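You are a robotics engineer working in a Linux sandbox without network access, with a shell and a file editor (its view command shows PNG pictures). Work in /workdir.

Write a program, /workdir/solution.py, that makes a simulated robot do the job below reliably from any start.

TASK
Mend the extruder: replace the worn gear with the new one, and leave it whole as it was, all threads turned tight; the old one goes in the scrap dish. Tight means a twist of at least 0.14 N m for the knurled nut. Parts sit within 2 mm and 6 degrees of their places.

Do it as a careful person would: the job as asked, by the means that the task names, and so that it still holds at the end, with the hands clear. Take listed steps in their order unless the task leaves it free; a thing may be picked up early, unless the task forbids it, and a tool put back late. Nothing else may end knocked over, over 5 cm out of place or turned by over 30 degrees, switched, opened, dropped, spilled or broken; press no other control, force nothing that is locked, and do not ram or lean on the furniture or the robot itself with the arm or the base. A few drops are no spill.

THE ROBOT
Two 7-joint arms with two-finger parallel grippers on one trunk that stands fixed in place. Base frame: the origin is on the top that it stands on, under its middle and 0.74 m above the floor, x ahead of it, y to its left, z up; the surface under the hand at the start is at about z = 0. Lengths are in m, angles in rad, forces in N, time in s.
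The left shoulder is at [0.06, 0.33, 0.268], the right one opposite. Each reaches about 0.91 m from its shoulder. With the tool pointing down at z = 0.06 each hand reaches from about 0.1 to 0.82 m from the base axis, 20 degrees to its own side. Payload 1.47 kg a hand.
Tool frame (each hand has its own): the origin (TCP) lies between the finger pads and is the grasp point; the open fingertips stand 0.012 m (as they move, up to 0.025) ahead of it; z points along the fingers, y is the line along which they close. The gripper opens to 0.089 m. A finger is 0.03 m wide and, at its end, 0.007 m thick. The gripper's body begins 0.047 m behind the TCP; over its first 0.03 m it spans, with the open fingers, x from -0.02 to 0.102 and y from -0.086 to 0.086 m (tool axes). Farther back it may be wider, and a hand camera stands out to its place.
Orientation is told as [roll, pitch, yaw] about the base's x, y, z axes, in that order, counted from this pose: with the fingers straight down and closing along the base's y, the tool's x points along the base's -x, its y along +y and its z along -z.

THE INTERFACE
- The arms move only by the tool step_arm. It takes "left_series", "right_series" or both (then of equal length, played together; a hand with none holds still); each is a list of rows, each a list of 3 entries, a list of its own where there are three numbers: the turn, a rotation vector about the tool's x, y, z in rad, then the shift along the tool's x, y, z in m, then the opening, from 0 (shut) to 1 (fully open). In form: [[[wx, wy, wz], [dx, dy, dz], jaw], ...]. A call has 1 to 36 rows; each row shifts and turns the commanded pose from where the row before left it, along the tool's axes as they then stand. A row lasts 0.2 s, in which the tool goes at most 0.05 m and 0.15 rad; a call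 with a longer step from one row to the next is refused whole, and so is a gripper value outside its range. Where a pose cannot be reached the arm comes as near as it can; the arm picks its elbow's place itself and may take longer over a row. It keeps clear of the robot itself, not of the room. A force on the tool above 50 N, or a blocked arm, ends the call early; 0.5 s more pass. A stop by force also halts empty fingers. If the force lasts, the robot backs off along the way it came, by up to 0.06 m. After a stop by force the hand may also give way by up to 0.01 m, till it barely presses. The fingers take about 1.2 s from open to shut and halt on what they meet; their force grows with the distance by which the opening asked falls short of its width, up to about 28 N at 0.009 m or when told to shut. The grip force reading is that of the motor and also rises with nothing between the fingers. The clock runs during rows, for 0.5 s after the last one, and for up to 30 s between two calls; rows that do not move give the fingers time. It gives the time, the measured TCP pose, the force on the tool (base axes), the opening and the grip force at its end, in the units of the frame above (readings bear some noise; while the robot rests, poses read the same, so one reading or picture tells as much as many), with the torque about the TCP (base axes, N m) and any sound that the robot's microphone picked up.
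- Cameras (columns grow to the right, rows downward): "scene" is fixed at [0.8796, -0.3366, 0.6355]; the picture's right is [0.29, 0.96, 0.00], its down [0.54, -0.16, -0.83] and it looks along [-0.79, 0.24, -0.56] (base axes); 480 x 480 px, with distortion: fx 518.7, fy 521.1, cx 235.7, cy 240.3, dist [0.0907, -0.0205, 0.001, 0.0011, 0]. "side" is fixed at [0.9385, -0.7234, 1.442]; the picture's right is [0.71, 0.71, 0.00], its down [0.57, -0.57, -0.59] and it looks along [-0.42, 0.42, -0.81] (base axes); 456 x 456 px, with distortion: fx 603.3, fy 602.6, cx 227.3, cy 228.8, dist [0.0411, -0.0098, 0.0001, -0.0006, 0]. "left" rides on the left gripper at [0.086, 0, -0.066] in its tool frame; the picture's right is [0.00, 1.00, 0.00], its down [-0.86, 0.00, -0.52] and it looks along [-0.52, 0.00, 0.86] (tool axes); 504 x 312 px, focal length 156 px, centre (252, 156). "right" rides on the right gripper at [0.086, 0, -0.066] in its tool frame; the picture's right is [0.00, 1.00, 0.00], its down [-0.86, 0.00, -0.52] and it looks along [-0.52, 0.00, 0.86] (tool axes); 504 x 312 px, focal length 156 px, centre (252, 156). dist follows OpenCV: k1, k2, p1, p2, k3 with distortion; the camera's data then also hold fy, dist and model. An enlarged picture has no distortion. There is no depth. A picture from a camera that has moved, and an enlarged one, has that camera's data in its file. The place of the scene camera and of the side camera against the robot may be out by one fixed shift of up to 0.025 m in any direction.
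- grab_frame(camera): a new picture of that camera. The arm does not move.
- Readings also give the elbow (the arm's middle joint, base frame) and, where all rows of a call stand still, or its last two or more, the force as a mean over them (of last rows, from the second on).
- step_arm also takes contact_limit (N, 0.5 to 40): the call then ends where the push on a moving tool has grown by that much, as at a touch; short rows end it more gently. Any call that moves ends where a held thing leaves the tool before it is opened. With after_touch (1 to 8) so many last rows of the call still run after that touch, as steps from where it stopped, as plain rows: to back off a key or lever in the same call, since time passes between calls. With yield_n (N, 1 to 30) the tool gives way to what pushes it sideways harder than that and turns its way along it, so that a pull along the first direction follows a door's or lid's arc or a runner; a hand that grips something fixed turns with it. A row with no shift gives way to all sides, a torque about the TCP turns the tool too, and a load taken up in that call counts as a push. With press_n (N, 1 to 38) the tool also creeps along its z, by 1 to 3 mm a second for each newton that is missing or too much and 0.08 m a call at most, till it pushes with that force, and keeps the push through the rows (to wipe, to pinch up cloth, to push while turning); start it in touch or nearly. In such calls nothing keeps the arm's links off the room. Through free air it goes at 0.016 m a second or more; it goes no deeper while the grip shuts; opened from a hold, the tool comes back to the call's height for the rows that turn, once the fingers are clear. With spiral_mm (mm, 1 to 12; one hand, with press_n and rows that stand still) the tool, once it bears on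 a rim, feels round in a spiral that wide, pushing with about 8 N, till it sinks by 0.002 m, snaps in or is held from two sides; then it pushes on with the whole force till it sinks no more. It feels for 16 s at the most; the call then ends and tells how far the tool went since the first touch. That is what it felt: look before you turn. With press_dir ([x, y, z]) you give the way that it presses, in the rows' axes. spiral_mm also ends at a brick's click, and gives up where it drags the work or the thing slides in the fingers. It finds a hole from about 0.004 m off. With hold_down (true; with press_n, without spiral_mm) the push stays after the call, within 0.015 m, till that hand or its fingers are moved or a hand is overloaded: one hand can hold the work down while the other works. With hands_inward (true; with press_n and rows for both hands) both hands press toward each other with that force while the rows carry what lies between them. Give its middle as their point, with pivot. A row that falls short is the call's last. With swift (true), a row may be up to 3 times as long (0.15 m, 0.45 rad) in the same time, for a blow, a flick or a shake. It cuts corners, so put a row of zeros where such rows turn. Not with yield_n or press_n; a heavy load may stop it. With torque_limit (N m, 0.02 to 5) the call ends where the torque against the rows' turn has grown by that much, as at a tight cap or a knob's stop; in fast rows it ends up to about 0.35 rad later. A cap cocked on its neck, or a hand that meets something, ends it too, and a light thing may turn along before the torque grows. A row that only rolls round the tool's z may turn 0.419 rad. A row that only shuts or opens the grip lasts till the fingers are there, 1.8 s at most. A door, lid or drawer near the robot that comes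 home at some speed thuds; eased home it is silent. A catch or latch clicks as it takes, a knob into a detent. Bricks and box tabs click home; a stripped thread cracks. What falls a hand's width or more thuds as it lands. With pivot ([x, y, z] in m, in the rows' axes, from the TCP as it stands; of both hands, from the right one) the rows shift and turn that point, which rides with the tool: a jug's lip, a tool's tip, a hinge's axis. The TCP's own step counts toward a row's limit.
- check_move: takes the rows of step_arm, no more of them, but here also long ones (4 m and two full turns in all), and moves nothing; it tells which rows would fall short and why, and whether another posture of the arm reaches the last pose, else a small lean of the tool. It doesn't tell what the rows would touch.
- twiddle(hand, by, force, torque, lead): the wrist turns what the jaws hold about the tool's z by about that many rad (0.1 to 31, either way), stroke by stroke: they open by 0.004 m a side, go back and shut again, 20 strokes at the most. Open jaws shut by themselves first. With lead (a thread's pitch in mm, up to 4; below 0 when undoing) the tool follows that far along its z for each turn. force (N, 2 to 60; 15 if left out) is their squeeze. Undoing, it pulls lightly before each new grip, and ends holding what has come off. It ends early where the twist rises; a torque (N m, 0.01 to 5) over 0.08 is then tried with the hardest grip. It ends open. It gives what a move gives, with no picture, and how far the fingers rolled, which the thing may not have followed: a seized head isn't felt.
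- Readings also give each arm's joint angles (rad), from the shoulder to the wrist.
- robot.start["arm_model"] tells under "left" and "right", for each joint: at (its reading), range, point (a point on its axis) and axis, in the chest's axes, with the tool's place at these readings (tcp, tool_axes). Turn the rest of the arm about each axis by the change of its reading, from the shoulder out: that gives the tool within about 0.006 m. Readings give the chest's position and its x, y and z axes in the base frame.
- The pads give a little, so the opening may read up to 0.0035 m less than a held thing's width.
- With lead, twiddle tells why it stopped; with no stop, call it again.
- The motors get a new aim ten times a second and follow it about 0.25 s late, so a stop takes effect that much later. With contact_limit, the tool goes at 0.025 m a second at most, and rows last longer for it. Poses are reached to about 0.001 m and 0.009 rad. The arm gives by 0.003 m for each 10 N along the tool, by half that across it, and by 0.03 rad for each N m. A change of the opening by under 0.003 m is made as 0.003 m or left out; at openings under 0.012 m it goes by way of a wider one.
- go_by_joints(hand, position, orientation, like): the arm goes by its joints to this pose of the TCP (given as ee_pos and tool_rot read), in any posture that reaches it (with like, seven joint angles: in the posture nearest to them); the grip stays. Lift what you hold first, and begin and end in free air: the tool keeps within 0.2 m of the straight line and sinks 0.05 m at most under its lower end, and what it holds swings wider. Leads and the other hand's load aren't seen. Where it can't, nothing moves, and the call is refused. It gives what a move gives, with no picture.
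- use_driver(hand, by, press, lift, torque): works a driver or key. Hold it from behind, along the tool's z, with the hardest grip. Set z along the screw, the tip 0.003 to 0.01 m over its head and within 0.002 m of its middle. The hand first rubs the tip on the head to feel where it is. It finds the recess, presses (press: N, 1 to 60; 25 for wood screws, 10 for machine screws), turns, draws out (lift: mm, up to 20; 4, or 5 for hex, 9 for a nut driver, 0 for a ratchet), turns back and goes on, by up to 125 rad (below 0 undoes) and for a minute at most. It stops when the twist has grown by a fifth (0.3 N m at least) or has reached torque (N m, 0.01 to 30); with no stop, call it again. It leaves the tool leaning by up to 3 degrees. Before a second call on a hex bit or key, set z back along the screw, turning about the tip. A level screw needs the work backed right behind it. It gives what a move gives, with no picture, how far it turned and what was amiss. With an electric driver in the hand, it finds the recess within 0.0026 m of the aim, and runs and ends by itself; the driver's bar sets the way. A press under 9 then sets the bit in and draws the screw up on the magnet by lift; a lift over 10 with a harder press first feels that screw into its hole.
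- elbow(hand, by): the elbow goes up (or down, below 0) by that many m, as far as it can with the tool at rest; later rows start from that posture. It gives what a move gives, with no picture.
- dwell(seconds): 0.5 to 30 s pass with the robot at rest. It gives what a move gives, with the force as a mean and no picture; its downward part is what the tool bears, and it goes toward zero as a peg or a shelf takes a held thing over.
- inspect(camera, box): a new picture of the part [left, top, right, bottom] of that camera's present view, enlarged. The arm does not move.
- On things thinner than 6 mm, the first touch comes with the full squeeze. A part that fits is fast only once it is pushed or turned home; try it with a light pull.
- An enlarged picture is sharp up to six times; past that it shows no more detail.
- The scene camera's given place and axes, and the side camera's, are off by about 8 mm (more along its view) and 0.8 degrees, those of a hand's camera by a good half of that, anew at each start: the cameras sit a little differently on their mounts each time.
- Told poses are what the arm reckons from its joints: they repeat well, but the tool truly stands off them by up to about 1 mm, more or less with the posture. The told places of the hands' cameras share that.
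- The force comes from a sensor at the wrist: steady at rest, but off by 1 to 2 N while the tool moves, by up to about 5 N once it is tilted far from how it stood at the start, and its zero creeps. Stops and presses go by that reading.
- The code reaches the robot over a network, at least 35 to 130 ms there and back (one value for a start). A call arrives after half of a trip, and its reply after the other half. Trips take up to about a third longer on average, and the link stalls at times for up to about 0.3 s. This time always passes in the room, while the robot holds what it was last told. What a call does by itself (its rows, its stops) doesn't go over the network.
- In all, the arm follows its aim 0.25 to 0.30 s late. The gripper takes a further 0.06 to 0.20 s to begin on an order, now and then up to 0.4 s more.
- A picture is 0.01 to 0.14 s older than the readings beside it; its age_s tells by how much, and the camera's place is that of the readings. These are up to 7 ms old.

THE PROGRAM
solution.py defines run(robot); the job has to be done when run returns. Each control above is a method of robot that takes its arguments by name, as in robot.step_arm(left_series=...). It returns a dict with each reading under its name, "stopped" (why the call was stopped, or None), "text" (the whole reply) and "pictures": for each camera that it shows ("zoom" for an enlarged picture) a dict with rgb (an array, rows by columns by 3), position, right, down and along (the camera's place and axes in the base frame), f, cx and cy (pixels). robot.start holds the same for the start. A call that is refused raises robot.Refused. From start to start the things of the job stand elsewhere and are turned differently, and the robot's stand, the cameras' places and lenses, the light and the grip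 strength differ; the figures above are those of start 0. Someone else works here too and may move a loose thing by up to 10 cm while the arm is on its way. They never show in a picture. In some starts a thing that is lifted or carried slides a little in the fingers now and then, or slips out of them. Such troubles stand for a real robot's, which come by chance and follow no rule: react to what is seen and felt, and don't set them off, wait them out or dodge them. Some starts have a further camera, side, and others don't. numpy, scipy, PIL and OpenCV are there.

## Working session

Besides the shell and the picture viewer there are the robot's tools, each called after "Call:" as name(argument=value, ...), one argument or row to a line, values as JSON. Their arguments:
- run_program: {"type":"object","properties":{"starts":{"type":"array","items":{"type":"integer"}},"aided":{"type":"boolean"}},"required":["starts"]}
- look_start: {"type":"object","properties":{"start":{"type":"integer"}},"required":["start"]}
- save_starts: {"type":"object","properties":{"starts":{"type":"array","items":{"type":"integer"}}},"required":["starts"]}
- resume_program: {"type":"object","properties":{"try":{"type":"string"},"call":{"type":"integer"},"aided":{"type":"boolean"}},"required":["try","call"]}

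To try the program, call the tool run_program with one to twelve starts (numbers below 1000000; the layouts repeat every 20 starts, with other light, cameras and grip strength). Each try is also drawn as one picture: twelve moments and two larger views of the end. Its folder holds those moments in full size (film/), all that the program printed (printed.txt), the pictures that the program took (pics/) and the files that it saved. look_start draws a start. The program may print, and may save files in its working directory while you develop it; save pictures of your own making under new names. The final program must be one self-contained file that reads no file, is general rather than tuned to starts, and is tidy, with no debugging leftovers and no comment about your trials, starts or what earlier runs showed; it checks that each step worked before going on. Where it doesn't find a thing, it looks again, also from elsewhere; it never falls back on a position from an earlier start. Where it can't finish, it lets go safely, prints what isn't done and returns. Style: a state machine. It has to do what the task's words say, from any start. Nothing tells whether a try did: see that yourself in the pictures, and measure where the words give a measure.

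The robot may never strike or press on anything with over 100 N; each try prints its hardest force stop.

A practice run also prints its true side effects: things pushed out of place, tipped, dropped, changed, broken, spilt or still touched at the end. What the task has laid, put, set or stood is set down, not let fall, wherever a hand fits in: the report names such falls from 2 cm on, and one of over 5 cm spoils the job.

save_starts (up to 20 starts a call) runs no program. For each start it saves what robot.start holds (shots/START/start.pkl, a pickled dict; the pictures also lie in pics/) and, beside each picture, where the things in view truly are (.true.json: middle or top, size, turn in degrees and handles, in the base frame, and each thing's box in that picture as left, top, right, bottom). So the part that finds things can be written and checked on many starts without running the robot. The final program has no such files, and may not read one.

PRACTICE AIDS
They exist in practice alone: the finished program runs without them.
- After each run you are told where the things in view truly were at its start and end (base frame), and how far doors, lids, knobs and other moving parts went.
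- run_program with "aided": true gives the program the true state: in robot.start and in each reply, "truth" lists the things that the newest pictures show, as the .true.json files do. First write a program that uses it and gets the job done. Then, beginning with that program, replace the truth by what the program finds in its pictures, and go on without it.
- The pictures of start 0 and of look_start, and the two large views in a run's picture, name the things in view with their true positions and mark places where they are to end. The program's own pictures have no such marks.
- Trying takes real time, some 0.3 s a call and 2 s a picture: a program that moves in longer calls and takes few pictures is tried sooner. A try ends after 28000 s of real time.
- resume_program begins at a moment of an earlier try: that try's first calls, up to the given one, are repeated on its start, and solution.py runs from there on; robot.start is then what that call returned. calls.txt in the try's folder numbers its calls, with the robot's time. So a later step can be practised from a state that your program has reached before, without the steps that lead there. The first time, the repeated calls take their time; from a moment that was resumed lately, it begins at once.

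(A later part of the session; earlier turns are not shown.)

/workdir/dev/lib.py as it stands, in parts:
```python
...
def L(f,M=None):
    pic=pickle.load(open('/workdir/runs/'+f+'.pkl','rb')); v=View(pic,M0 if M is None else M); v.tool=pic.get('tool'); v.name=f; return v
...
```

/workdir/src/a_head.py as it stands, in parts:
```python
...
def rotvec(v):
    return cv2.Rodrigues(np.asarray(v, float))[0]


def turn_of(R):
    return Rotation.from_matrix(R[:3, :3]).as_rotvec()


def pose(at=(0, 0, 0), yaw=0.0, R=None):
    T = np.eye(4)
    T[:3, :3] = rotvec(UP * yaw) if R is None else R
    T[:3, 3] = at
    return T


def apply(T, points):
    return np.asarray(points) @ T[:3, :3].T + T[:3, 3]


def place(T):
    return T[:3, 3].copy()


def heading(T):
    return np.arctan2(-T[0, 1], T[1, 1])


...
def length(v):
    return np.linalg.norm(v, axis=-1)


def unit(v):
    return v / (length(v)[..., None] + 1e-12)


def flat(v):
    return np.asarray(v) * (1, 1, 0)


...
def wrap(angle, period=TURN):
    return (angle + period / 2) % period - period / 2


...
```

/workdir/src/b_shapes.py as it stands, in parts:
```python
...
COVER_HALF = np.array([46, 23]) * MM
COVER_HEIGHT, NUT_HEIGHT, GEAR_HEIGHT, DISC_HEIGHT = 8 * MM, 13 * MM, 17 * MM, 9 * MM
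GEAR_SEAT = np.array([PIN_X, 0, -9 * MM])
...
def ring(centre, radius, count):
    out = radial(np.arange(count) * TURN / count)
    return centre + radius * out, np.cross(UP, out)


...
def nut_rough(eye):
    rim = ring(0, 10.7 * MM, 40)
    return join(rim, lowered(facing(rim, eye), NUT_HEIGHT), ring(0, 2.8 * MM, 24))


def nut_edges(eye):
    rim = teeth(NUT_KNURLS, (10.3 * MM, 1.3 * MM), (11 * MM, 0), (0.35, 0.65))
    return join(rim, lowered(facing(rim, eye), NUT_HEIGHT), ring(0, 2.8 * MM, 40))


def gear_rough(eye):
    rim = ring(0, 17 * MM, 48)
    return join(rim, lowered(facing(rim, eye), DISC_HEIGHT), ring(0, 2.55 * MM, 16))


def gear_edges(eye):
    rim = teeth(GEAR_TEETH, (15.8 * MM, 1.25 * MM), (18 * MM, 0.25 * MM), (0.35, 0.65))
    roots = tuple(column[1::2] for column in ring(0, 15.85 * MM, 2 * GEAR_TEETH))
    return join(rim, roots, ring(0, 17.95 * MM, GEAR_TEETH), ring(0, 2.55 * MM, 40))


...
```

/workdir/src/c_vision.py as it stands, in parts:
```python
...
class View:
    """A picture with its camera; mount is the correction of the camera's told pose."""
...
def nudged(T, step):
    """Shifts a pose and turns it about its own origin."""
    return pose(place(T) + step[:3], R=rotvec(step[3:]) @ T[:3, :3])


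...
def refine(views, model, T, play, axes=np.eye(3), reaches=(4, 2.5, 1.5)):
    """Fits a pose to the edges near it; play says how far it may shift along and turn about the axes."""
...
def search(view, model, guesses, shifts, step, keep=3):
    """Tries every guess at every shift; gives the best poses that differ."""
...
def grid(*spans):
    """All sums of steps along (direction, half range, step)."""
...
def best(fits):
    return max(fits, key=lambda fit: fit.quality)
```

View /workdir/dev/m.png

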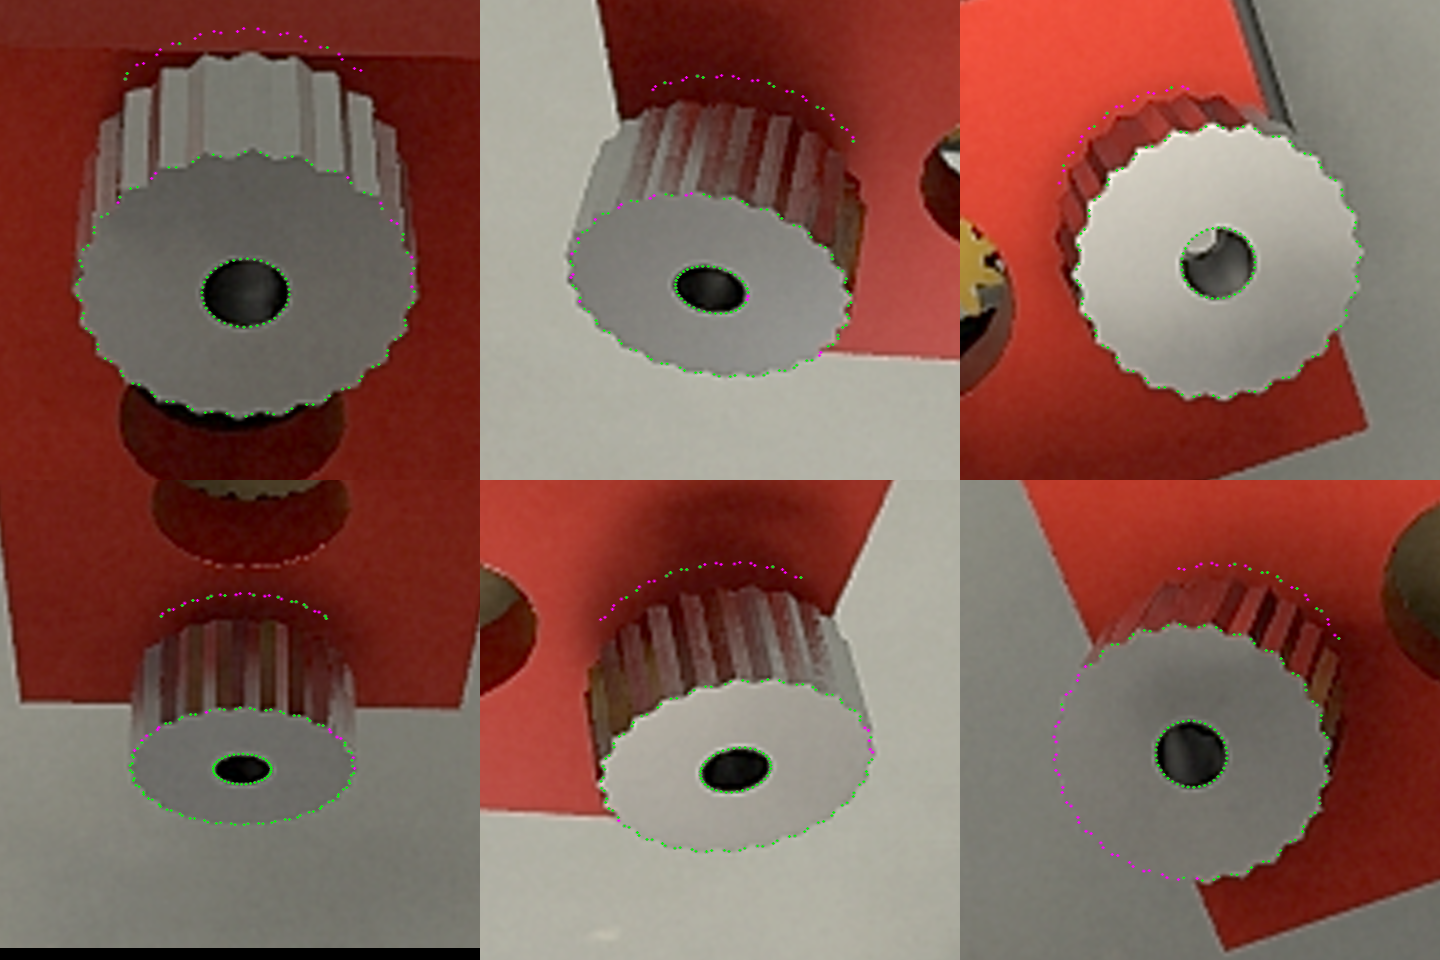

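```bash
cd /workdir; python3 - <<'E'
s=open('/workdir/src/b_shapes.py').read()
s=s.replace("COVER_HEIGHT, NUT_HEIGHT, GEAR_HEIGHT, DISC_HEIGHT = 8 * MM, 13 * MM, 17 * MM, 9 * MM","COVER_HEIGHT = 8 * MM\nNUT_HEIGHT, KNURL_HEIGHT = 13 * MM, 10 * MM\nGEAR_HEIGHT, DISC_HEIGHT = 17 * MM, 9 * MM")
s=s.replace("eye), NUT_HEIGHT), ring(0, 2.8 * MM","eye), KNURL_HEIGHT), ring(0, 2.75 * MM")
s=s.replace("(10.3 * MM, 1.3 * MM), (11 * MM, 0)","(10.37 * MM, 1.3 * MM), (11.07 * MM, 0)")
s=s.replace("(15.8 * MM, 1.25 * MM), (18 * MM, 0.25 * MM)","(15.77 * MM, 1.25 * MM), (18.2 * MM, 0.25 * MM)").replace("15.85 * MM","15.93 * MM").replace("2.55 * MM","2.6 * MM")
open('/workdir/src/b_shapes.py','w').write(s)
E
python3 dev/t9.py | tail -7; cat > dev/t10.py <<'E'
exec(open('/workdir/dev/lib.py').read())
MOUNT=pose([0.0863,0,-0.0655],R=np.array([[0,1,0],[-.8555,0,-.5178],[-.5178,0,.8555]]).T)
for f in sorted(glob.glob('runs/010_start0/[ghi]*.pkl'))[:24]+sorted(glob.glob('runs/009_start6/v*.pkl'))+sorted(glob.glob('runs/009_start6/s*.pkl'))[::2]:
    v=L(f[5:-4]); T=v.told@inverse(MOUNT); t=pose(v.tool[0],R=v.tool[1])
    print(f[5:-4],np.round(place(t)*1000,1),round(heading(t),2),'off',np.round((place(T)-place(t))*1000,2),'rot',np.round(turn_of(T[:3,:3]@t[:3,:3].T)*1000,1))
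E
python3 dev/t10.py
```

```text
nut 0.8848961257720381 [37.01  0.   13.12] yaw 15.04 tilt [0.08 0.08]
   0.92 {(2.75, 0.0): (0.031, 40), (10.65, -10.0): (-0.104, 12), (10.65, 0.0): (0.012, 46), (10.83, -10.0): (-0.074, 13), (10.83, 0.0): (0.014, 47)}
   0.9 {(2.75, 0.0): (-0.001, 40), (10.65, -10.0): (0.014, 10), (10.65, 0.0): (0.011, 48), (10.83, -10.0): (-0.003, 10), (10.83, 0.0): (0.019, 45)}
   0.97 {(2.75, 0.0): (0.011, 40), (10.65, -10.0): (0.027, 12), (10.65, 0.0): (0.007, 48), (10.83, -10.0): (0.004, 12), (10.83, 0.0): (-0.007, 47)}
   0.85 {(2.75, 0.0): (-0.096, 40), (10.65, -10.0): (-0.029, 9), (10.65, 0.0): (-0.001, 44), (10.83, -10.0): (-0.009, 9), (10.83, 0.0): (-0.036, 40)}
   0.91 {(2.75, 0.0): (-0.051, 40), (10.65, -10.0): (0.004, 11), (10.65, 0.0): (0.012, 45), (10.83, -10.0): (-0.064, 10), (10.83, 0.0): (0.007, 46)}
   0.94 {(2.75, 0.0): (-0.002, 40), (10.65, -10.0): (-0.078, 11), (10.65, -0.0): (-0.004, 48), (10.83, -10.0): (0.002, 12), (10.83, -0.0): (0.014, 47)}
010_start0/g0 [433.9  92.7  72.9] 3.0 off [-0.37  0.36 -0.78] rot [ 0.8 -4.3 -2.8]
010_start0/g1 [434.3  93.3  40.3] 3.0 off [-0.56 -0.43  0.01] rot [ 1.3 -2.4 -2.8]
010_start0/g2 [434.4  92.4  40.8] 3.0 off [-0.46  0.26  0.14] rot [ 1.2 -2.4 -1.5]
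010_start0/g3 [434.1  92.4 139.8] 3.0 off [-0.1   0.4  -0.17] rot [ 1.3 -0.6 -1.4]
010_start0/g4 [ 266.5 -144.3  130.6] 1.92 off [-1.58  0.02 -0.06] rot [ 0.  -2.  -1.3]
010_start0/g5 [ 266.2 -143.6  111.5] 1.92 off [-0.65 -0.12  0.32] rot [ 0.1 -2.3 -1.3]
010_start0/h00 [ 267.3 -144.3  110.8] 1.92 off [-0.65 -0.29 -0.03] rot [ 0.3 -2.1 -2.4]
010_start0/h01 [ 267.4 -144.5  111.7] 1.97 off [-0.5   0.46 -0.75] rot [ 0.4 -0.7 -3.3]
010_start0/h02 [ 267.4 -143.9  111.1] 2.01 off [-0.56 -0.14 -0.11] rot [ 0.1 -1.5 -2.7]
010_start0/h03 [ 266.1 -143.5  110.5] 2.06 off [-0.17  0.    0.04] rot [-0.1 -1.3 -2.9]
010_start0/h04 [ 267.8 -143.2  111.1] 1.92 off [-0.55  0.07 -0.36] rot [-0.1 -0.8 -1.9]
010_start0/h05 [ 266.9 -144.9  110.9] 1.92 off [-0.69  0.03 -0.11] rot [-0.6 -2.4 -2.7]
010_start0/h06 [ 266.6 -144.5  111.4] 1.92 off [-0.34  0.08 -0.38] rot [-0.5 -0.3 -1.4]
010_start0/h07 [ 267.5 -143.3  111.6] 1.92 off [-0.09  0.   -0.28] rot [-0.  -1.5 -1.8]
010_start0/h08 [ 266.5 -142.3  111.9] 1.92 off [-0.67 -0.12 -0.1 ] rot [ 0.4 -1.2 -1.6]
010_start0/h09 [ 267.5 -145.9  111.4] 1.92 off [-0.63 -0.16 -0.26] rot [ 1.  -2.5 -3.1]
010_start0/h10 [ 265.7 -143.6  110.5] 1.92 off [-0.48 -0.4  -0.11] rot [-0.4 -0.9 -3.1]
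010_start0/h11 [ 268.4 -142.2  110.4] 1.92 off [0.02 0.07 0.  ] rot [ 1.  -0.7 -1.6]
010_start0/i00 [ 267.  -144.4   92.8] 1.92 off [-0.33 -0.17  0.37] rot [ 0.5 -1.5 -2.2]
010_start0/i01 [ 266.8 -144.5   92.9] 1.97 off [-0.27 -0.14  0.13] rot [-0.  -1.3 -2.2]
010_start0/i02 [ 267.3 -143.8  107.4] 2.01 off [-0.21 -0.1   0.07] rot [ 0.7 -0.8 -2.6]
010_start0/i03 [ 266.8 -144.1   93. ] 2.06 off [-0.49 -0.16 -0.16] rot [ 1.4 -2.2 -3.3]
010_start0/i04 [ 266.6 -143.5   92.8] 1.92 off [-0.33 -0.4  -0.03] rot [ 2.  -1.7 -2.5]
010_start0/i05 [ 267.1 -144.5  107.3] 1.92 off [-0.57 -0.43 -0.07] rot [ 1.3 -0.4 -3.5]
009_start6/v00 [262.2 -45.2 149.1] -0.27 off [-1.12 -0.15  0.  ] rot [-1.   0.6 -0.2]
009_start6/v01 [263.4 -44.9 149.9] 0.82 off [-0.76 -0.34  0.03] rot [-0.   1.1 -1. ]
009_start6/v02 [263.9 -44.5 150.3] 2.03 off [-0.53 -0.26 -0.02] rot [-1.3  0.3 -2.4]
009_start6/v03 [263.  -45.9 150.3] -3.06 off [-0.71 -0.02 -0.33] rot [ 0.2 -1.5 -1.4]
009_start6/v04 [262.8 -44.2 150.1] -1.86 off [-0.59  0.11 -0.26] rot [ 0.5  0.7 -2.1]
009_start6/v05 [262.7 -45.1 150. ] -3.06 off [-0.48  0.11  0.07] rot [ 0.2 -0.9  0.8]
009_start6/v06 [263.  -45.4 150.2] 2.03 off [-0.   -0.31 -0.07] rot [-1.3  0.1  0.9]
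009_start6/v07 [263.5 -45.8 150.5] 0.52 off [-0.46 -0.23 -0.03] rot [-0.9  1.6  1. ]
009_start6/v08 [262.9 -44.6 150.3] 0.53 off [-1.55 -0.71 -0.06] rot [ 0.2  1.  -1.2]
009_start6/v09 [262.3 -44.5 199.3] 1.32 off [-0.6  -0.56 -0.07] rot [-0.9  1.2 -2.8]
009_start6/v10 [263.  -46.2 134.9] 1.32 off [-0.94  0.18 -0.51] rot [-2.   0.9 -0. ]
009_start6/s00 [262.8 -45.9 135. ] 1.32 off [-0.3  -0.28 -0.07] rot [-1.  -0.6  0.2]
009_start6/s02 [262.9 -45.9 135. ] 1.32 off [-0.4  -0.37 -0.16] rot [-0.9 -0.6  0.2]
009_start6/s04 [263.1 -46.9 134.9] 1.32 off [-0.63 -0.45  0.05] rot [-0.7 -0.5  0.5]
009_start6/s06 [263.1 -46.8 134.9] 1.32 off [-0.64 -0.55  0.05] rot [-0.7 -0.5  0.6]
009_start6/s08 [263.1 -45.8 135. ] 1.32 off [-0.9  -0.55  0.06] rot [-0.6 -0.5  0.1]
009_start6/s10 [263.1 -45.9 135. ] 1.32 off [-0.9  -0.55  0.07] rot [-0.5 -0.5  0.1]
009_start6/s12 [263.1 -45.9 135. ] 1.32 off [-0.9  -0.54  0.07] rot [-0.5 -0.4  0.1]
009_start6/s14 [263.1 -45.9 135. ] 1.32 off [-0.9  -0.55  0.07] rot [-0.5 -0.5  0.1]
009_start6/s16 [262.9 -45.9 133.9] 1.32 off [-0.43 -0.37  0.02] rot [-1.  -0.2  0.3]
009_start6/s18 [262.9 -45.9 133.9] 1.32 off [-0.43 -0.37  0.03] rot [-1.  -0.2  0.3]
009_start6/s20 [262.9 -45.9 133.9] 1.32 off [-0.43 -0.37  0.03] rot [-0.9 -0.2  0.3]
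009_start6/s22 [262.8 -45.8 134.9] 1.32 off [-0.32 -0.37 -0.17] rot [-1.  -0.3  0.3]
009_start6/s24 [263.  -45.2 134.6] 1.32 off [-0.54 -0.38  0.21] rot [-1.1 -0.1  0.4]
009_start6/s26 [263.2 -45.8 135.9] 1.32 off [-0.8  -0.26 -0.26] rot [-0.5  0.7  0. ]
009_start6/s28 [263.  -45.6 135.4] 1.32 off [-0.24 -0.26  0.24] rot [-0.5  0.8  0.4]
009_start6/s30 [262.6 -45.6 135.3] 1.32 off [-0.56 -0.26 -0.37] rot [-0.6  1.   0.5]
```

```bash
cd /workdir; cat > src/d_hand.py <<'E'


# ---------------------------------------------------------------- the hand

FLIP = pose(R=np.diag([-1.0, 1.0, -1.0]))
CAMERA = pose((0.0863, 0, -0.0655), R=rotvec(Y * -0.5443) @ rotvec(UP * TURN / 4))
FULL_OPENING = 0.0887
WRIST_LIMIT = 2.45
STILL = [0.0, 0.0, 0.0]


class Trouble(Exception):
    """A step has not worked; the text says what was seen or felt."""


def pointing_down(at, yaw, pitch=0.0):
    return pose(at, R=rotvec(UP * yaw) @ rotvec(Y * pitch)) @ FLIP


def raised(T, by):
    return pose(UP * by) @ T


class Hand:
    def __init__(self, robot, side):
        self.robot, self.side = robot, side
        self.sign = 1 if side == 'left' else -1
        self.shoulder = np.array([0.06, 0.33 * self.sign, 0.268])
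        self.mount = np.eye(4)
        self.read(robot.start)
        self.opening = min(self.width, FULL_OPENING)

    def read(self, reply):
        def reading(name):
            return np.array(reply[f'{self.side}_{name}'], float)
        self.tool = pose(reading('ee_pos'), R=Rotation.from_euler('xyz', reading('tool_rot')).as_matrix()) @ FLIP
        self.force, self.torque = reading('contact_force'), reading('wrist_torque')
        self.width = float(reading('grip_width'))
        self.wrist = reading('joint angles')[6] * self.sign
        self.stopped = reply.get('stopped')
        return reply

    def play(self, steps, **options):
        """Plays (turn, shift) steps; tells whether they all ran."""
        jaw = self.opening / FULL_OPENING
        rows = [[[float(x) for x in turn], [float(x) for x in shift], jaw] for turn, shift in steps]
        for first in range(0, len(rows), 36):
            self.read(self.robot.step_arm(**{f'{self.side}_series': rows[first:first + 36]}, **options))
            if self.stopped:
                return False
        return True

    def follow(self, poses, **options):
        steps = [inverse(a) @ b for a, b in zip(poses, poses[1:])]
        return self.play([(turn_of(step), place(step)) for step in steps], **options)

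    def move(self, goal, step=0.04, **options):
        """Goes straight to a pose that is near in its turn."""
        shift, turn = place(goal) - place(self.tool), turn_of(goal @ inverse(self.tool))
        count = int(max(length(shift) / step, length(turn) / 0.14)) + 1
        return self.follow([nudged(self.tool, np.r_[shift, turn] * i / count) for i in range(count + 1)], **options)

    def rise(self, by, step=0.04, **options):
        return self.move(raised(self.tool, by), step, **options)

    def bearing(self, at):
        return np.arctan2(at[1] - self.shoulder[1], at[0] - self.shoulder[0])

    def wrist_for(self, at, yaw):
        """About how the wrist stands when the hand is at that place with that yaw."""
        return wrap(yaw - self.bearing(at) - np.pi)

    def yaw_for(self, at, wrist):
        return self.bearing(at) + np.pi + wrist

    def travel(self, goal, **options):
        """Goes straight to a pose, turning the way round that the wrist allows."""
        start = self.tool
        middle = self.yaw_for(place(start), self.wrist)
        yaws = (middle + wrap(heading(start) - middle),
                self.yaw_for(place(goal), self.wrist_for(place(goal), heading(goal))))
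        leans = [turn_of(inverse(pointing_down(STILL, yaw)) @ T) for yaw, T in zip(yaws, (start, goal))]
        a, b = (np.r_[place(T), yaw, lean] for T, yaw, lean in zip((start, goal), yaws, leans))
        count = int(max(length((b - a)[:3]) / 0.04, (abs(b - a)[3] + length((b - a)[4:])) / 0.14)) + 1
        way = np.linspace(a, b, count + 1)
        return self.follow([pointing_down(w[:3], w[3]) @ pose(R=rotvec(w[4:])) for w in way], **options)

    def spin(self, by, lead=0.0, step=0.41, about=STILL, **options):
        """Rolls about the tool's axis, anticlockwise from above, and rises by lead with each turn."""
        count = int(abs(by) / step) + 1
        return self.play([(-UP * by / count, -UP * lead * by / count / TURN)] * count, **options)

    def grip(self, opening):
        self.opening = opening
        self.play([(STILL, STILL)])

    def look(self, points=None):
        """A picture, enlarged on the points if there are any. The camera's place also tells the tool's."""
        if points is None:
            picture = self.read(self.robot.grab_frame(camera=self.side))['pictures'][self.side]
        else:
            seen = apply(inverse(self.tool @ CAMERA @ self.mount), points)
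            size = np.array(self.robot.start['pictures'][self.side]['rgb'].shape[1::-1])
            uv = size / 2 + self.robot.start['pictures'][self.side]['f'] * seen[:, :2] / np.maximum(seen[:, 2:], MM)
            half = np.clip((np.ptp(uv, axis=0) / size).max(), 1 / 6, 1) * size / 2
            middle = np.clip((uv.min(0) + uv.max(0)) / 2, half, size - half)
            window = [int(round(x)) for x in np.r_[middle - half, middle + half]]
            picture = self.read(self.robot.inspect(camera=self.side, box=window))['pictures']['zoom']
        view = View(picture, self.mount)
        self.tool = view.told @ inverse(CAMERA)
        return view

    def settle(self, goal, within=0.3 * MM, tries=4):
        """Corrects the tool's place by what its camera reports."""
        for _ in range(tries):
            self.look()
            if length(flat(place(goal) - place(self.tool))) < within and abs(goal[2, 3] - self.tool[2, 3]) < MM:
                return
            self.move(goal)
        self.look()


def around(T, half, below=0.0, above=0.0):
    """The corners of a box round a part."""
    return apply(T, [(x, y, z) for x in (-half[0], half[0]) for y in (-half[1], half[1]) for z in (-below, above)])
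E
cat > dev/dbg.py <<'E'


import pickle, time
np.set_printoptions(precision=4,suppress=True,linewidth=200)
def ps(T): return f"{np.round(place(T)*1000,2)} yaw {np.degrees(heading(T)):.2f} tilt {np.round(np.degrees(T[:2,2]),2)}"
def things(r):
    T={}
    tr=r['truth']; tr=tr if isinstance(tr,list) else tr['things']
    for t in tr:
        if 'centre' in t: T.setdefault(t['name'],[]).append(t)
    return T
def tr(H,*names):
    r=things(H.robot.grab_frame(camera='scene')); return [(n[:3],t['centre'],t['yaw'],t['tilt']) for n in names for t in r.get(n,[])]
def say(H,tag): print(tag,np.round(place(H.tool)*1000,2),'wr',round(H.wrist,2),'F',H.force,'T',H.torque,'w',H.width,(H.stopped or '')[:90])
E
cat > dev/e9.py <<'E'
def held_pose(H,model,guess,period,half):
    v=H.look(around(H.tool@guess,half,0.012)); g0=H.tool@guess
    turns=np.arange(6)*period/6 if period else [0]
    c=search(v,model,[g0@pose(yaw=a) for a in turns],grid((X,.004,.0005),(Y,.004,.0005),(unit(place(g0)-v.eye),.004,.002)),.0005)
    f=best(refine([v],model,c.pose,np.array([.005,.005,.005,.2,.2,.2]),reaches=(2.5,1.5,1.5)) for c in c)
    h=inverse(H.tool)@f.pose; print('held',round(f.quality,2),ps(FLIP@h)); return h
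def find(H,model,guess,period,half,yaw):
    H.travel(pointing_down(place(guess)+UP*0.06,yaw)); v=H.look(around(guess,half,0.012))
    turns=np.arange(6)*period/6 if period else [-.03,0,.03]
    c=search(v,model,[guess@pose(yaw=a) for a in turns],grid((X,.005,.0005),(Y,.005,.0005)),.0005)
    f=best(refine([v],model,c.pose,np.array([.005,.005,.0001,.2,.2,.2]),reaches=(2.5,1.5,1.5)) for c in c)
    print('found',round(f.quality,2),ps(f.pose)); return f.pose
def pick(H,T,yaw,above,opening):
    H.grip(opening); g=pointing_down(place(T)+UP*above,yaw); H.move(raised(g,0.015)); H.move(g,0.005,contact_limit=5); H.settle(g,0.0005); H.grip(0); say(H,'gripped')
    h=inverse(H.tool)@T; H.rise(0.02,0.004); H.move(pose(flat(place(H.tool))+UP*0.15,R=H.tool[:3,:3])); return h
def run(robot):
    H=Hand(robot,'left'); H.mount=pose([0.00026939,-0.00160244,-0.01025123],R=rotvec([0.00570186,-0.00710743,-0.00203299]))
    E=pose([0.26827,-0.14966,0.0837],np.radians(110.1)); yaw=heading(E)
    H.move(raised(H.tool,0.0)); 
    G=find(H,gear_edges,pose([0.4333,0.0924,0.0226]),TURN/34,[.025,.025],3.0)
    h=pick(H,G,3.0,0.018,0.05)
    H.travel(pointing_down(apply(E,GEAR_SEAT)+UP*0.06,yaw)); h=held_pose(H,gear_edges,h,TURN/34,[.022,.022])
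    goal=pointing_down(apply(E,GEAR_SEAT),yaw); goal=pose(place(goal)-goal[:3,:3]@place(h),R=goal[:3,:3])
    for k in range(4):
        H.move(raised(goal,0.0165)); H.settle(raised(goal,0.0165)); say(H,'hover'); H.rise(-0.02,0.002,contact_limit=4); say(H,'down'); print(ps(goal))
        if H.tool[2,3]<goal[2,3]+0.002: break
    H.grip(0.05); H.rise(0.07); print(tr(H,'new gear','extruder'))
    H.travel(pointing_down([0.399,-0.218,0.15],yaw))
    C=find(H,cover_edges,pose([0.399,-0.218,0.0077],yaw),0,[.055,.03],yaw)
    h=pick(H,C,heading(C),0.017,0.07)
    H.travel(pointing_down(apply(E,[0.07,0,0.075]),yaw)); h=held_pose(H,cover_edges,h,0,[.052,.03])
    v=H.look(around(E,[.056,.03],.03,.01)); f=refine([v],frame_edges,E,np.array([.005,.005,0,0,0,.1])); print('frame',f.quality,ps(f.pose)); E=f.pose
    goal=E@inverse(h); H.move(raised(goal,0.03))
    for k,(dx,dy) in enumerate([(1.5,0),(0,1.5),(0,0),(0,0),(0,0)]):
        g=pose(E[:3,:3]@[dx*MM,dy*MM,0])@goal
        H.move(raised(g,0.015)); H.settle(raised(g,0.015)); say(H,'hover'); H.rise(-0.018,0.002,contact_limit=4); say(H,'down'); print(ps(g))
        if k>1 and H.tool[2,3]<goal[2,3]+0.002: break
        H.rise(goal[2,3]+0.015-H.tool[2,3],0.003)
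    H.grip(0.07); H.rise(0.06); print(tr(H,'extruder cover','extruder'))
    H.travel(pointing_down([0.419,-0.109,0.15],yaw))
    N=find(H,nut_edges,pose([0.419,-0.109,0.0128]),TURN/24,[.018,.018],yaw+1.57)
    h=pick(H,N,yaw+1.57,0.015,0.036)
    stud=apply(E,[-STUD_X,0,0]); V=[]
    for w in (0.8,2.4):
        T=pointing_down(stud+UP*0.05,H.yaw_for(stud,w))@pose([-0.025,0,0]); H.travel(T); V.append(H.look(around(E,[.05,.025],0,.01)))
        h=held_pose(H,nut_edges,h,TURN/24,[.016,.016])
    for vs in (V[:1],V[1:],V):
        f=refine(vs,stud_edges,E,np.array([.005,.005,0,0,0,.1])); print('studs',f.quality,ps(f.pose))
    E=f.pose; stud=apply(E,[-STUD_X,0,NUT_HEIGHT])
    goal=pointing_down(stud,H.yaw_for(stud,2.4)); goal=pose(place(goal)-goal[:3,:3]@place(h),R=goal[:3,:3]); print('goal',ps(goal))
    for k,(dx,dy) in enumerate([(3,0),(2,0),(1.5,0),(1,0),(0,1),(-1,0),(0,0),(0,0)]):
        g=pose([dx*MM,dy*MM,0])@goal
        H.move(raised(g,0.007)); H.settle(raised(g,0.007)); H.rise(-0.008,0.001,contact_limit=3); st=H.stopped; H.look(); print((dx,dy),np.round((place(H.tool)-place(goal))*1000,2),H.force,H.torque,bool(st))
        if k<7: H.rise(0.003,0.001,contact_limit=3); say(H,'  up')
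E
(cat src/[a-d]_*.py dev/dbg.py dev/e9.py) > solution.py; python3 -c "
exec(open('solution.py').read()); print(CAMERA)"
```

```text
[[ 0.     -0.8555 -0.5178  0.0863]
 [ 1.      0.      0.      0.    ]
 [ 0.     -0.5178  0.8555 -0.0655]
 [ 0.      0.      0.      1.    ]]
```

Call:
resume_program(
  try="008_start0",
  call=213,
  aided=true,
)

```text
start 0: the program crashed; ended at 575 s after 2 calls; force stops 0; side effects: none; picture: runs/011_start0/film.png
truly, at the start (base frame, m): extruder middle [0.271, -0.154, 0.045], turned 110.0 degrees; new gear middle [0.434, 0.093, 0.015], turned 76.0 degrees; extruder cover middle [0.269, -0.15, 0.08], turned 110.0 degrees; knurled nut middle [0.282, -0.185, 0.09], turned 110.0 degrees; knurled nut middle [0.257, -0.115, 0.09], turned 110.0 degrees; worn gear middle [0.267, -0.145, 0.067], turned 110.0 degrees; scrap dish top [0.332, 0.079, 0.01], turned 135.0 degrees; parts board middle [0.409, 0.098, 0.009], turned 87.0 degrees; scrap dish middle [0.332, 0.079, 0.017], turned -45.0 degrees
truly, at the end (base frame, m): extruder middle [0.27, -0.153, 0.045], turned 110.0 degrees; new gear middle [0.434, 0.093, 0.015], turned 76.0 degrees; extruder cover middle [0.399, -0.218, 0.004], turned 110.0 degrees; knurled nut middle [0.419, -0.109, 0.007], turned 20.0 degrees; knurled nut middle [0.419, -0.05, 0.007], turned -71.0 degrees; worn gear middle [0.333, 0.078, 0.019], turned 136.0 degrees; scrap dish top [0.332, 0.079, 0.01], turned 135.0 degrees; parts board middle [0.409, 0.098, 0.009], turned 87.0 degrees; scrap dish middle [0.332, 0.079, 0.017], turned -45.0 degrees; orange t-shirt middle [0.385, 0.516, 0.026], its own corners (two of the hem, then the upper outer ends) [[0.474,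 0.469, 0.002], [0.357, 0.587, 0.002], [0.338, 0.565, 0.016], [0.407, 0.442, 0.001]], the middle of its top edge [0.277, 0.58, 0.008], 20% lying open
Traceback (most recent call last):
  File "solution.py", line 489, in run
    G=find(H,gear_edges,pose([0.4333,0.0924,0.0226]),TURN/34,[.025,.025],3.0)
  File "solution.py", line 477, in find
    H.travel(pointing_down(place(guess)+UP*0.06,yaw)); v=H.look(around(guess,half,0.012))
                                                         ~~~~~~^^^^^^^^^^^^^^^^^^^^^^^^^^
  File "solution.py", line 433, in look
    size = np.array(self.robot.start['pictures'][self.side]['rgb'].shape[1::-1])
                    ~~~~~~~~~~~~~~~~~~~~~~~~~~~~^^^^^^^^^^^
KeyError: 'left'
```

```bash
cd /workdir; python3 - <<'E'
s=open('/workdir/src/d_hand.py').read()
s=s.replace("""        self.read(robot.start)
        self.opening""","""        self.lens = self.look()
        self.opening""")
s=s.replace("""            size = np.array(self.robot.start['pictures'][self.side]['rgb'].shape[1::-1])
            uv = size / 2 + self.robot.start['pictures'][self.side]['f'] * seen[:, :2] / np.maximum(seen[:, 2:], MM)
""","""            size = self.lens.size
            uv = size / 2 + self.lens.f * seen[:, :2] / np.maximum(seen[:, 2:], MM)
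""")
open('/workdir/src/d_hand.py','w').write(s)
E
(cat src/[a-d]_*.py dev/dbg.py dev/e9.py) > solution.py
```

```text
(no output)
```

Call:
resume_program(
  try="008_start0",
  call=213,
  aided=true,
)

```text
start 0: the program crashed; ended at 572 s after 1 calls; force stops 0; side effects: none; picture: runs/012_start0/film.png
truly, at the start (base frame, m): extruder middle [0.271, -0.154, 0.045], turned 110.0 degrees; new gear middle [0.434, 0.093, 0.015], turned 76.0 degrees; extruder cover middle [0.269, -0.15, 0.08], turned 110.0 degrees; knurled nut middle [0.282, -0.185, 0.09], turned 110.0 degrees; knurled nut middle [0.257, -0.115, 0.09], turned 110.0 degrees; worn gear middle [0.267, -0.145, 0.067], turned 110.0 degrees; scrap dish top [0.332, 0.079, 0.01], turned 135.0 degrees; parts board middle [0.409, 0.098, 0.009], turned 87.0 degrees; scrap dish middle [0.332, 0.079, 0.017], turned -45.0 degrees
truly, at the end (base frame, m): extruder middle [0.27, -0.153, 0.045], turned 110.0 degrees; new gear middle [0.434, 0.093, 0.015], turned 76.0 degrees; extruder cover middle [0.399, -0.218, 0.004], turned 110.0 degrees; knurled nut middle [0.419, -0.109, 0.007], turned 20.0 degrees; knurled nut middle [0.419, -0.05, 0.007], turned -71.0 degrees; worn gear middle [0.333, 0.078, 0.019], turned 136.0 degrees; scrap dish top [0.332, 0.079, 0.01], turned 135.0 degrees; parts board middle [0.409, 0.098, 0.009], turned 87.0 degrees; scrap dish middle [0.332, 0.079, 0.017], turned -45.0 degrees
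Traceback (most recent call last):
  File "solution.py", line 486, in run
    H=Hand(robot,'left'); H.mount=pose([0.00026939,-0.00160244,-0.01025123],R=rotvec([0.00570186,-0.00710743,-0.00203299]))
  File "solution.py", line 360, in __init__
    self.lens = self.look()
                ~~~~~~~~~^^
  File "solution.py", line 430, in look
    picture = self.read(self.robot.grab_frame(camera=self.side))['pictures'][self.side]
              ~~~~~~~~~^^^^^^^^^^^^^^^^^^^^^^^^^^^^^^^^^^^^^^^^^
  File "solution.py", line 366, in read
    self.tool = pose(reading('ee_pos'), R=Rotation.from_euler('xyz', reading('tool_rot')).as_matrix()) @ FLIP
                     ~~~~~~~^^^^^^^^^^
  File "solution.py", line 365, in reading
    return np.array(reply[f'{self.side}_{name}'], float)
                    ~~~~~^^^^^^^^^^^^^^^^^^^^^^^
KeyError: 'left_ee_pos'
```

```bash
cd /workdir; cat runs/012_start0/printed.txt | cut -c1-200
```

```text
Traceback (most recent call last):
  File "solution.py", line 486, in run
    H=Hand(robot,'left'); H.mount=pose([0.00026939,-0.00160244,-0.01025123],R=rotvec([0.00570186,-0.00710743,-0.00203299]))
  File "solution.py", line 360, in __init__
    self.lens = self.look()
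                ~~~~~~~~~^^
  File "solution.py", line 430, in look
    picture = self.read(self.robot.grab_frame(camera=self.side))['pictures'][self.side]
              ~~~~~~~~~^^^^^^^^^^^^^^^^^^^^^^^^^^^^^^^^^^^^^^^^^
  File "solution.py", line 366, in read
    self.tool = pose(reading('ee_pos'), R=Rotation.from_euler('xyz', reading('tool_rot')).as_matrix()) @ FLIP
                     ~~~~~~~^^^^^^^^^^
  File "solution.py", line 365, in reading
    return np.array(reply[f'{self.side}_{name}'], float)
                    ~~~~~^^^^^^^^^^^^^^^^^^^^^^^
KeyError: 'left_ee_pos'
```

```bash
cd /workdir; python3 - <<'E'
s=open('/workdir/src/d_hand.py').read()
s=s.replace("""        self.lens = self.look()
""","""        self.read(robot.start)
        self.lens = self.look()
""")
s=s.replace("self.read(self.robot.grab_frame(camera=self.side))","self.robot.grab_frame(camera=self.side)").replace("self.read(self.robot.inspect(camera=self.side, box=window))","self.robot.inspect(camera=self.side, box=window)")
open('/workdir/src/d_hand.py','w').write(s)
E
(cat src/[a-d]_*.py dev/dbg.py dev/e9.py) > solution.py
```

```text
(no output)
```

Call:
resume_program(
  try="008_start0",
  call=213,
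  aided=true,
)

```text
start 0: the program ran to its end; ended at 727 s after 197 calls; force stops 0; side effects: cover nut is still touched; picture: runs/013_start0/film.png
truly, at the start (base frame, m): extruder middle [0.271, -0.154, 0.045], turned 110.0 degrees; new gear middle [0.434, 0.093, 0.015], turned 76.0 degrees; extruder cover middle [0.269, -0.15, 0.08], turned 110.0 degrees; knurled nut middle [0.282, -0.185, 0.09], turned 110.0 degrees; knurled nut middle [0.257, -0.115, 0.09], turned 110.0 degrees; worn gear middle [0.267, -0.145, 0.067], turned 110.0 degrees; scrap dish top [0.332, 0.079, 0.01], turned 135.0 degrees; parts board middle [0.409, 0.098, 0.009], turned 87.0 degrees; scrap dish middle [0.332, 0.079, 0.017], turned -45.0 degrees
truly, at the end (base frame, m): extruder middle [0.27, -0.155, 0.045], turned 110.0 degrees; new gear middle [0.266, -0.145, 0.067], turned 13.0 degrees; extruder cover middle [0.269, -0.151, 0.08], turned 110.0 degrees; knurled nut middle [0.281, -0.185, 0.095], turned 69.0 degrees; knurled nut middle [0.419, -0.05, 0.007], turned -71.0 degrees; worn gear middle [0.333, 0.078, 0.019], turned 136.0 degrees; scrap dish top [0.332, 0.079, 0.01], turned 135.0 degrees; scrap dish middle [0.332, 0.079, 0.017], turned -45.0 degrees; parts board middle [0.409, 0.098, 0.009], turned 87.0 degrees
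0.48  116.47] wr -0.38 F [ 0.   0.7 -1. ] T [-0.1  -0.02  0.  ] w 0.046 
down [ 267.2 -150.3  114.7] wr -0.38 F [ 0.4  0.4 -0.3] T [-0.08  0.   -0.01] w 0.046 stopped in row 3 (left hand): the force on the tool changed by as much as was asked; the c
[ 266.86 -150.42  101.33] yaw 110.25 tilt [-0.11 -0.35]
hover [ 268.01 -150.02  116.93] wr -0.38 F [ 0.2  0.6 -1.2] T [-0.08  0.03  0.  ] w 0.046 
down [ 269.5 -150.   101.1] wr -0.39 F [-0.2  0.2  0.1] T [-0.06 -0.01  0.  ] w 0.046 stopped in row 10 (left hand): the force on the tool changed by as much as was asked; the 
[ 268.27 -149.9   101.33] yaw 110.25 tilt [-0.11 -0.35]
[('ext', [0.269, -0.15, 0.08], 110.0, 0), ('ext', [0.27, -0.153, 0.045], 110.0, 0)]
found 1.0 [ 418.6  -108.89   12.78] yaw 5.03 tilt [-0.52 -0.14]
gripped [ 418.6 -108.8   27.6] wr 0.69 F [-0.2  0.4 -0.5] T [-0.07 -0.03  0.01] w 0.022 
held 0.93 [  0.11   0.09 -14.74] yaw 165.17 tilt [ 0.59 -0.2 ]
held 0.95 [  0.15   0.07 -14.78] yaw 165.06 tilt [ 0.61 -0.13]
studs 0.7307692307692307 [ 267.63 -149.49   83.7 ] yaw 109.95 tilt [0. 0.]
studs 0.6730769230769231 [ 268.04 -149.81   83.7 ] yaw 109.99 tilt [0. 0.]
studs 0.6634615384615384 [ 267.96 -149.72   83.7 ] yaw 110.10 tilt [0. 0.]
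goal [ 280.66 -184.3   111.48] yaw -109.27 tilt [0. 0.]
(3, 0) [3.7  0.02 5.38] [-0.2  0.6  0. ] [-0.08 -0.02  0.02] True
  up [ 284.8 -184.2  119.8] wr 1.84 F [ 0.   0.6 -0.7] T [-0.1   0.    0.01] w 0.022 
(2, 0) [ 1.82 -0.68  4.35] [-0.2 -0.1  0. ] [-0.11  0.08 -0.01] True
  up [ 283.3 -185.5  116. ] wr 1.85 F [ 0.3  0.2 -0.1] T [-0.12  0.1  -0.01] w 0.022 stopped in row 3 (left hand): the force on the tool changed by as much as was asked; the c
(1.5, 0) [ 1.7  -0.31  4.27] [0.1 0.4 0.1] [-0.04 -0.02  0.  ] True
  up [ 282.9 -184.8  119.1] wr 1.84 F [-0.2  0.8 -0.6] T [-0.14 -0.02  0.01] w 0.022 
(1, 0) [1.33 0.19 4.19] [0.1 0.3 0.2] [-0.07 -0.02  0.02] True
  up [ 282.5 -184.3  118.9] wr 1.85 F [ 0.   0.5 -0.5] T [-0.09  0.01  0.01] w 0.022 
(0, 1) [-0.42  0.82  5.31] [ 0.3  0.2 -0.1] [-0.04  0.04  0.01] True
  up [ 280.7 -183.5  119.9] wr 1.85 F [-0.1  0.4 -0.8] T [-0.07 -0.02  0.01] w 0.022 
(-1, 0) [-1.2  -0.08  5.35] [0.4 0.3 0.4] [-0.05  0.05  0.  ] True
  up [ 280.2 -184.5  119.8] wr 1.86 F [ 0.4  0.6 -0.5] T [-0.09  0.07  0.  ] w 0.022 
(0, 0) [ 0.29 -0.44  4.2 ] [0.1 0.3 0.3] [-0.04  0.    0.  ] True
  up [ 281.9 -184.8  118.6] wr 1.86 F [ 0.2  0.3 -0.4] T [-0.03  0.02  0.01] w 0.022 
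(0, 0) [0.19 0.26 4.21] [-0.1  0.6  0.2] [-0.09 -0.04  0.  ] True
```

```bash
cd /workdir; cat runs/013_start0/printed.txt | cut -c1-200
```

```text
found 0.94 [433.43  92.54  22.6 ] yaw 1.25 tilt [-0.1   0.02]
gripped [433.5  92.5  41.1] wr -0.05 F [ 0.   0.7 -0.1] T [-0.1  -0.01  0.  ] w 0.034 
held 0.77 [  0.11   0.11 -18.38] yaw -170.45 tilt [-0.08  0.14]
hover [ 267.04 -144.26  110.  ] wr -0.39 F [ 0.   0.5 -0.5] T [-0.07 -0.01  0.  ] w 0.034 
down [ 267.1 -144.3  107. ] wr -0.39 F [-0.5  0.4 -0.7] T [-0.07  0.03  0.01] w 0.034 stopped in row 4 (left hand): the force on the tool changed by as much as was asked; the c
[ 266.35 -144.1    93.08] yaw 110.10 tilt [0. 0.]
hover [ 265.67 -143.85  109.24] wr -0.38 F [-0.2  0.2 -0.5] T [-0.04 -0.05  0.  ] w 0.034 
down [ 266.6 -143.7   93.3] wr -0.4 F [0.4 0.5 0.3] T [-0.08  0.02 -0.01] w 0.034 stopped in row 11 (left hand): the force on the tool changed by as much as was asked; the 
[ 266.35 -144.1    93.08] yaw 110.10 tilt [0. 0.]
[('new', [0.267, -0.144, 0.067], 14.0, 0), ('ext', [0.27, -0.153, 0.045], 110.0, 0)]
found 1.0 [ 398.43 -218.11    7.69] yaw 109.74 tilt [-0.19 -0.05]
gripped [ 398.7 -218.5   25.3] wr -0.56 F [-0.1  0.3  0.1] T [0.   0.02 0.01] w 0.046 
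held 0.98 [  0.32   0.13 -17.63] yaw -0.05 tilt [-0.29  0.22]
frame 0.8299319727891157 [ 268.01 -149.75   83.7 ] yaw 110.20 tilt [0. 0.]
hover [ 267.23 -149.1   116.24] wr -0.38 F [ 0.2  0.6 -1.4] T [-0.09  0.02  0.01] w 0.046 
down [ 268.2 -150.   101.1] wr -0.4 F [0.  0.7 0.5] T [-0.12 -0.04  0.01] w 0.046 stopped in row 10 (left hand): the force on the tool changed by as much as was asked; the 
[ 267.75 -148.49  101.33] yaw 110.25 tilt [-0.11 -0.35]
hover [ 266.72 -150.48  116.47] wr -0.38 F [ 0.   0.7 -1. ] T [-0.1  -0.02  0.  ] w 0.046 
down [ 267.2 -150.3  114.7] wr -0.38 F [ 0.4  0.4 -0.3] T [-0.08  0.   -0.01] w 0.046 stopped in row 3 (left hand): the force on the tool changed by as much as was asked; the c
[ 266.86 -150.42  101.33] yaw 110.25 tilt [-0.11 -0.35]
hover [ 268.01 -150.02  116.93] wr -0.38 F [ 0.2  0.6 -1.2] T [-0.08  0.03  0.  ] w 0.046 
down [ 269.5 -150.   101.1] wr -0.39 F [-0.2  0.2  0.1] T [-0.06 -0.01  0.  ] w 0.046 stopped in row 10 (left hand): the force on the tool changed by as much as was asked; the 
[ 268.27 -149.9   101.33] yaw 110.25 tilt [-0.11 -0.35]
[('ext', [0.269, -0.15, 0.08], 110.0, 0), ('ext', [0.27, -0.153, 0.045], 110.0, 0)]
found 1.0 [ 418.6  -108.89   12.78] yaw 5.03 tilt [-0.52 -0.14]
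gripped [ 418.6 -108.8   27.6] wr 0.69 F [-0.2  0.4 -0.5] T [-0.07 -0.03  0.01] w 0.022 
held 0.93 [  0.11   0.09 -14.74] yaw 165.17 tilt [ 0.59 -0.2 ]
held 0.95 [  0.15   0.07 -14.78] yaw 165.06 tilt [ 0.61 -0.13]
studs 0.7307692307692307 [ 267.63 -149.49   83.7 ] yaw 109.95 tilt [0. 0.]
studs 0.6730769230769231 [ 268.04 -149.81   83.7 ] yaw 109.99 tilt [0. 0.]
studs 0.6634615384615384 [ 267.96 -149.72   83.7 ] yaw 110.10 tilt [0. 0.]
goal [ 280.66 -184.3   111.48] yaw -109.27 tilt [0. 0.]
(3, 0) [3.7  0.02 5.38] [-0.2  0.6  0. ] [-0.08 -0.02  0.02] True
  up [ 284.8 -184.2  119.8] wr 1.84 F [ 0.   0.6 -0.7] T [-0.1   0.    0.01] w 0.022 
(2, 0) [ 1.82 -0.68  4.35] [-0.2 -0.1  0. ] [-0.11  0.08 -0.01] True
  up [ 283.3 -185.5  116. ] wr 1.85 F [ 0.3  0.2 -0.1] T [-0.12  0.1  -0.01] w 0.022 stopped in row 3 (left hand): the force on the tool changed by as much as was asked; the c
(1.5, 0) [ 1.7  -0.31  4.27] [0.1 0.4 0.1] [-0.04 -0.02  0.  ] True
  up [ 282.9 -184.8  119.1] wr 1.84 F [-0.2  0.8 -0.6] T [-0.14 -0.02  0.01] w 0.022 
(1, 0) [1.33 0.19 4.19] [0.1 0.3 0.2] [-0.07 -0.02  0.02] True
  up [ 282.5 -184.3  118.9] wr 1.85 F [ 0.   0.5 -0.5] T [-0.09  0.01  0.01] w 0.022 
(0, 1) [-0.42  0.82  5.31] [ 0.3  0.2 -0.1] [-0.04  0.04  0.01] True
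  up [ 280.7 -183.5  119.9] wr 1.85 F [-0.1  0.4 -0.8] T [-0.07 -0.02  0.01] w 0.022 
(-1, 0) [-1.2  -0.08  5.35] [0.4 0.3 0.4] [-0.05  0.05  0.  ] True
  up [ 280.2 -184.5  119.8] wr 1.86 F [ 0.4  0.6 -0.5] T [-0.09  0.07  0.  ] w 0.022 
(0, 0) [ 0.29 -0.44  4.2 ] [0.1 0.3 0.3] [-0.04  0.    0.  ] True
  up [ 281.9 -184.8  118.6] wr 1.86 F [ 0.2  0.3 -0.4] T [-0.03  0.02  0.01] w 0.022 
(0, 0) [0.19 0.26 4.21] [-0.1  0.6  0.2] [-0.09 -0.04  0.  ] True
```

```bash
cd /workdir; tail -4 runs/013_start0/calls.txt; cat > dev/e10.py <<'E'
def extra(H,r): return [l for l in r['text'].split('\n') if not l.startswith(('left_','right_','chest','clock'))]
def run(robot):
    H=Hand(robot,'left'); H.mount=pose([0.00026939,-0.00160244,-0.01025123],R=rotvec([0.00570186,-0.00710743,-0.00203299]))
    H.opening=0; say(H,'start'); c=place(H.tool); z0=c[2]
    H.rise(-0.001,0.001); H.play([(STILL,STILL)]*2); say(H,'press')
    for k in range(4):
        H.spin(-1.0,0.0008); say(H,'turn')
    H.look(); say(H,'cam'); print(tr(H,'knurled nut','extruder'))
    H.rise(0.003,0.0005,contact_limit=2); say(H,'pull'); print(tr(H,'knurled nut','extruder'))
    c=place(H.tool); z=z0-4/TURN*0.0008
    for k in range(9):
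        H.grip(0.03); 
        H.spin(WRIST_LIMIT-H.wrist); H.move(pose([c[0],c[1],z],R=pointing_down(c,heading(H.tool))[:3,:3])); H.grip(0); say(H,'grip')
        y0=H.wrist; t0=time.time()
        H.spin(-WRIST_LIMIT-H.wrist,0.0008,step=0.41 if k<5 else 0.2,torque_limit=0.1); say(H,f'stroke {k}'); z-=(y0-H.wrist)/TURN*0.0008; print('   ',round(y0-H.wrist,2),tr(H,'knurled nut','extruder')[::2])
        if H.stopped: break
    H.play([(STILL,STILL)]*3); say(H,'rest')
    H.grip(0.03); H.spin(1.0-H.wrist); H.grip(0); say(H,'grip')
    for k in range(10):
        H.spin(-0.04); H.play([(STILL,STILL)]*2); say(H,'tw'); print('   ',round(heading(H.tool),3),tr(H,'knurled nut','extruder')[::2])
E
(cat src/[a-d]_*.py dev/dbg.py dev/e10.py) > solution.py
```

```text
407 724.3 s step_arm
408 724.5 s grab_frame
409 726.3 s step_arm
410 726.5 s grab_frame
```

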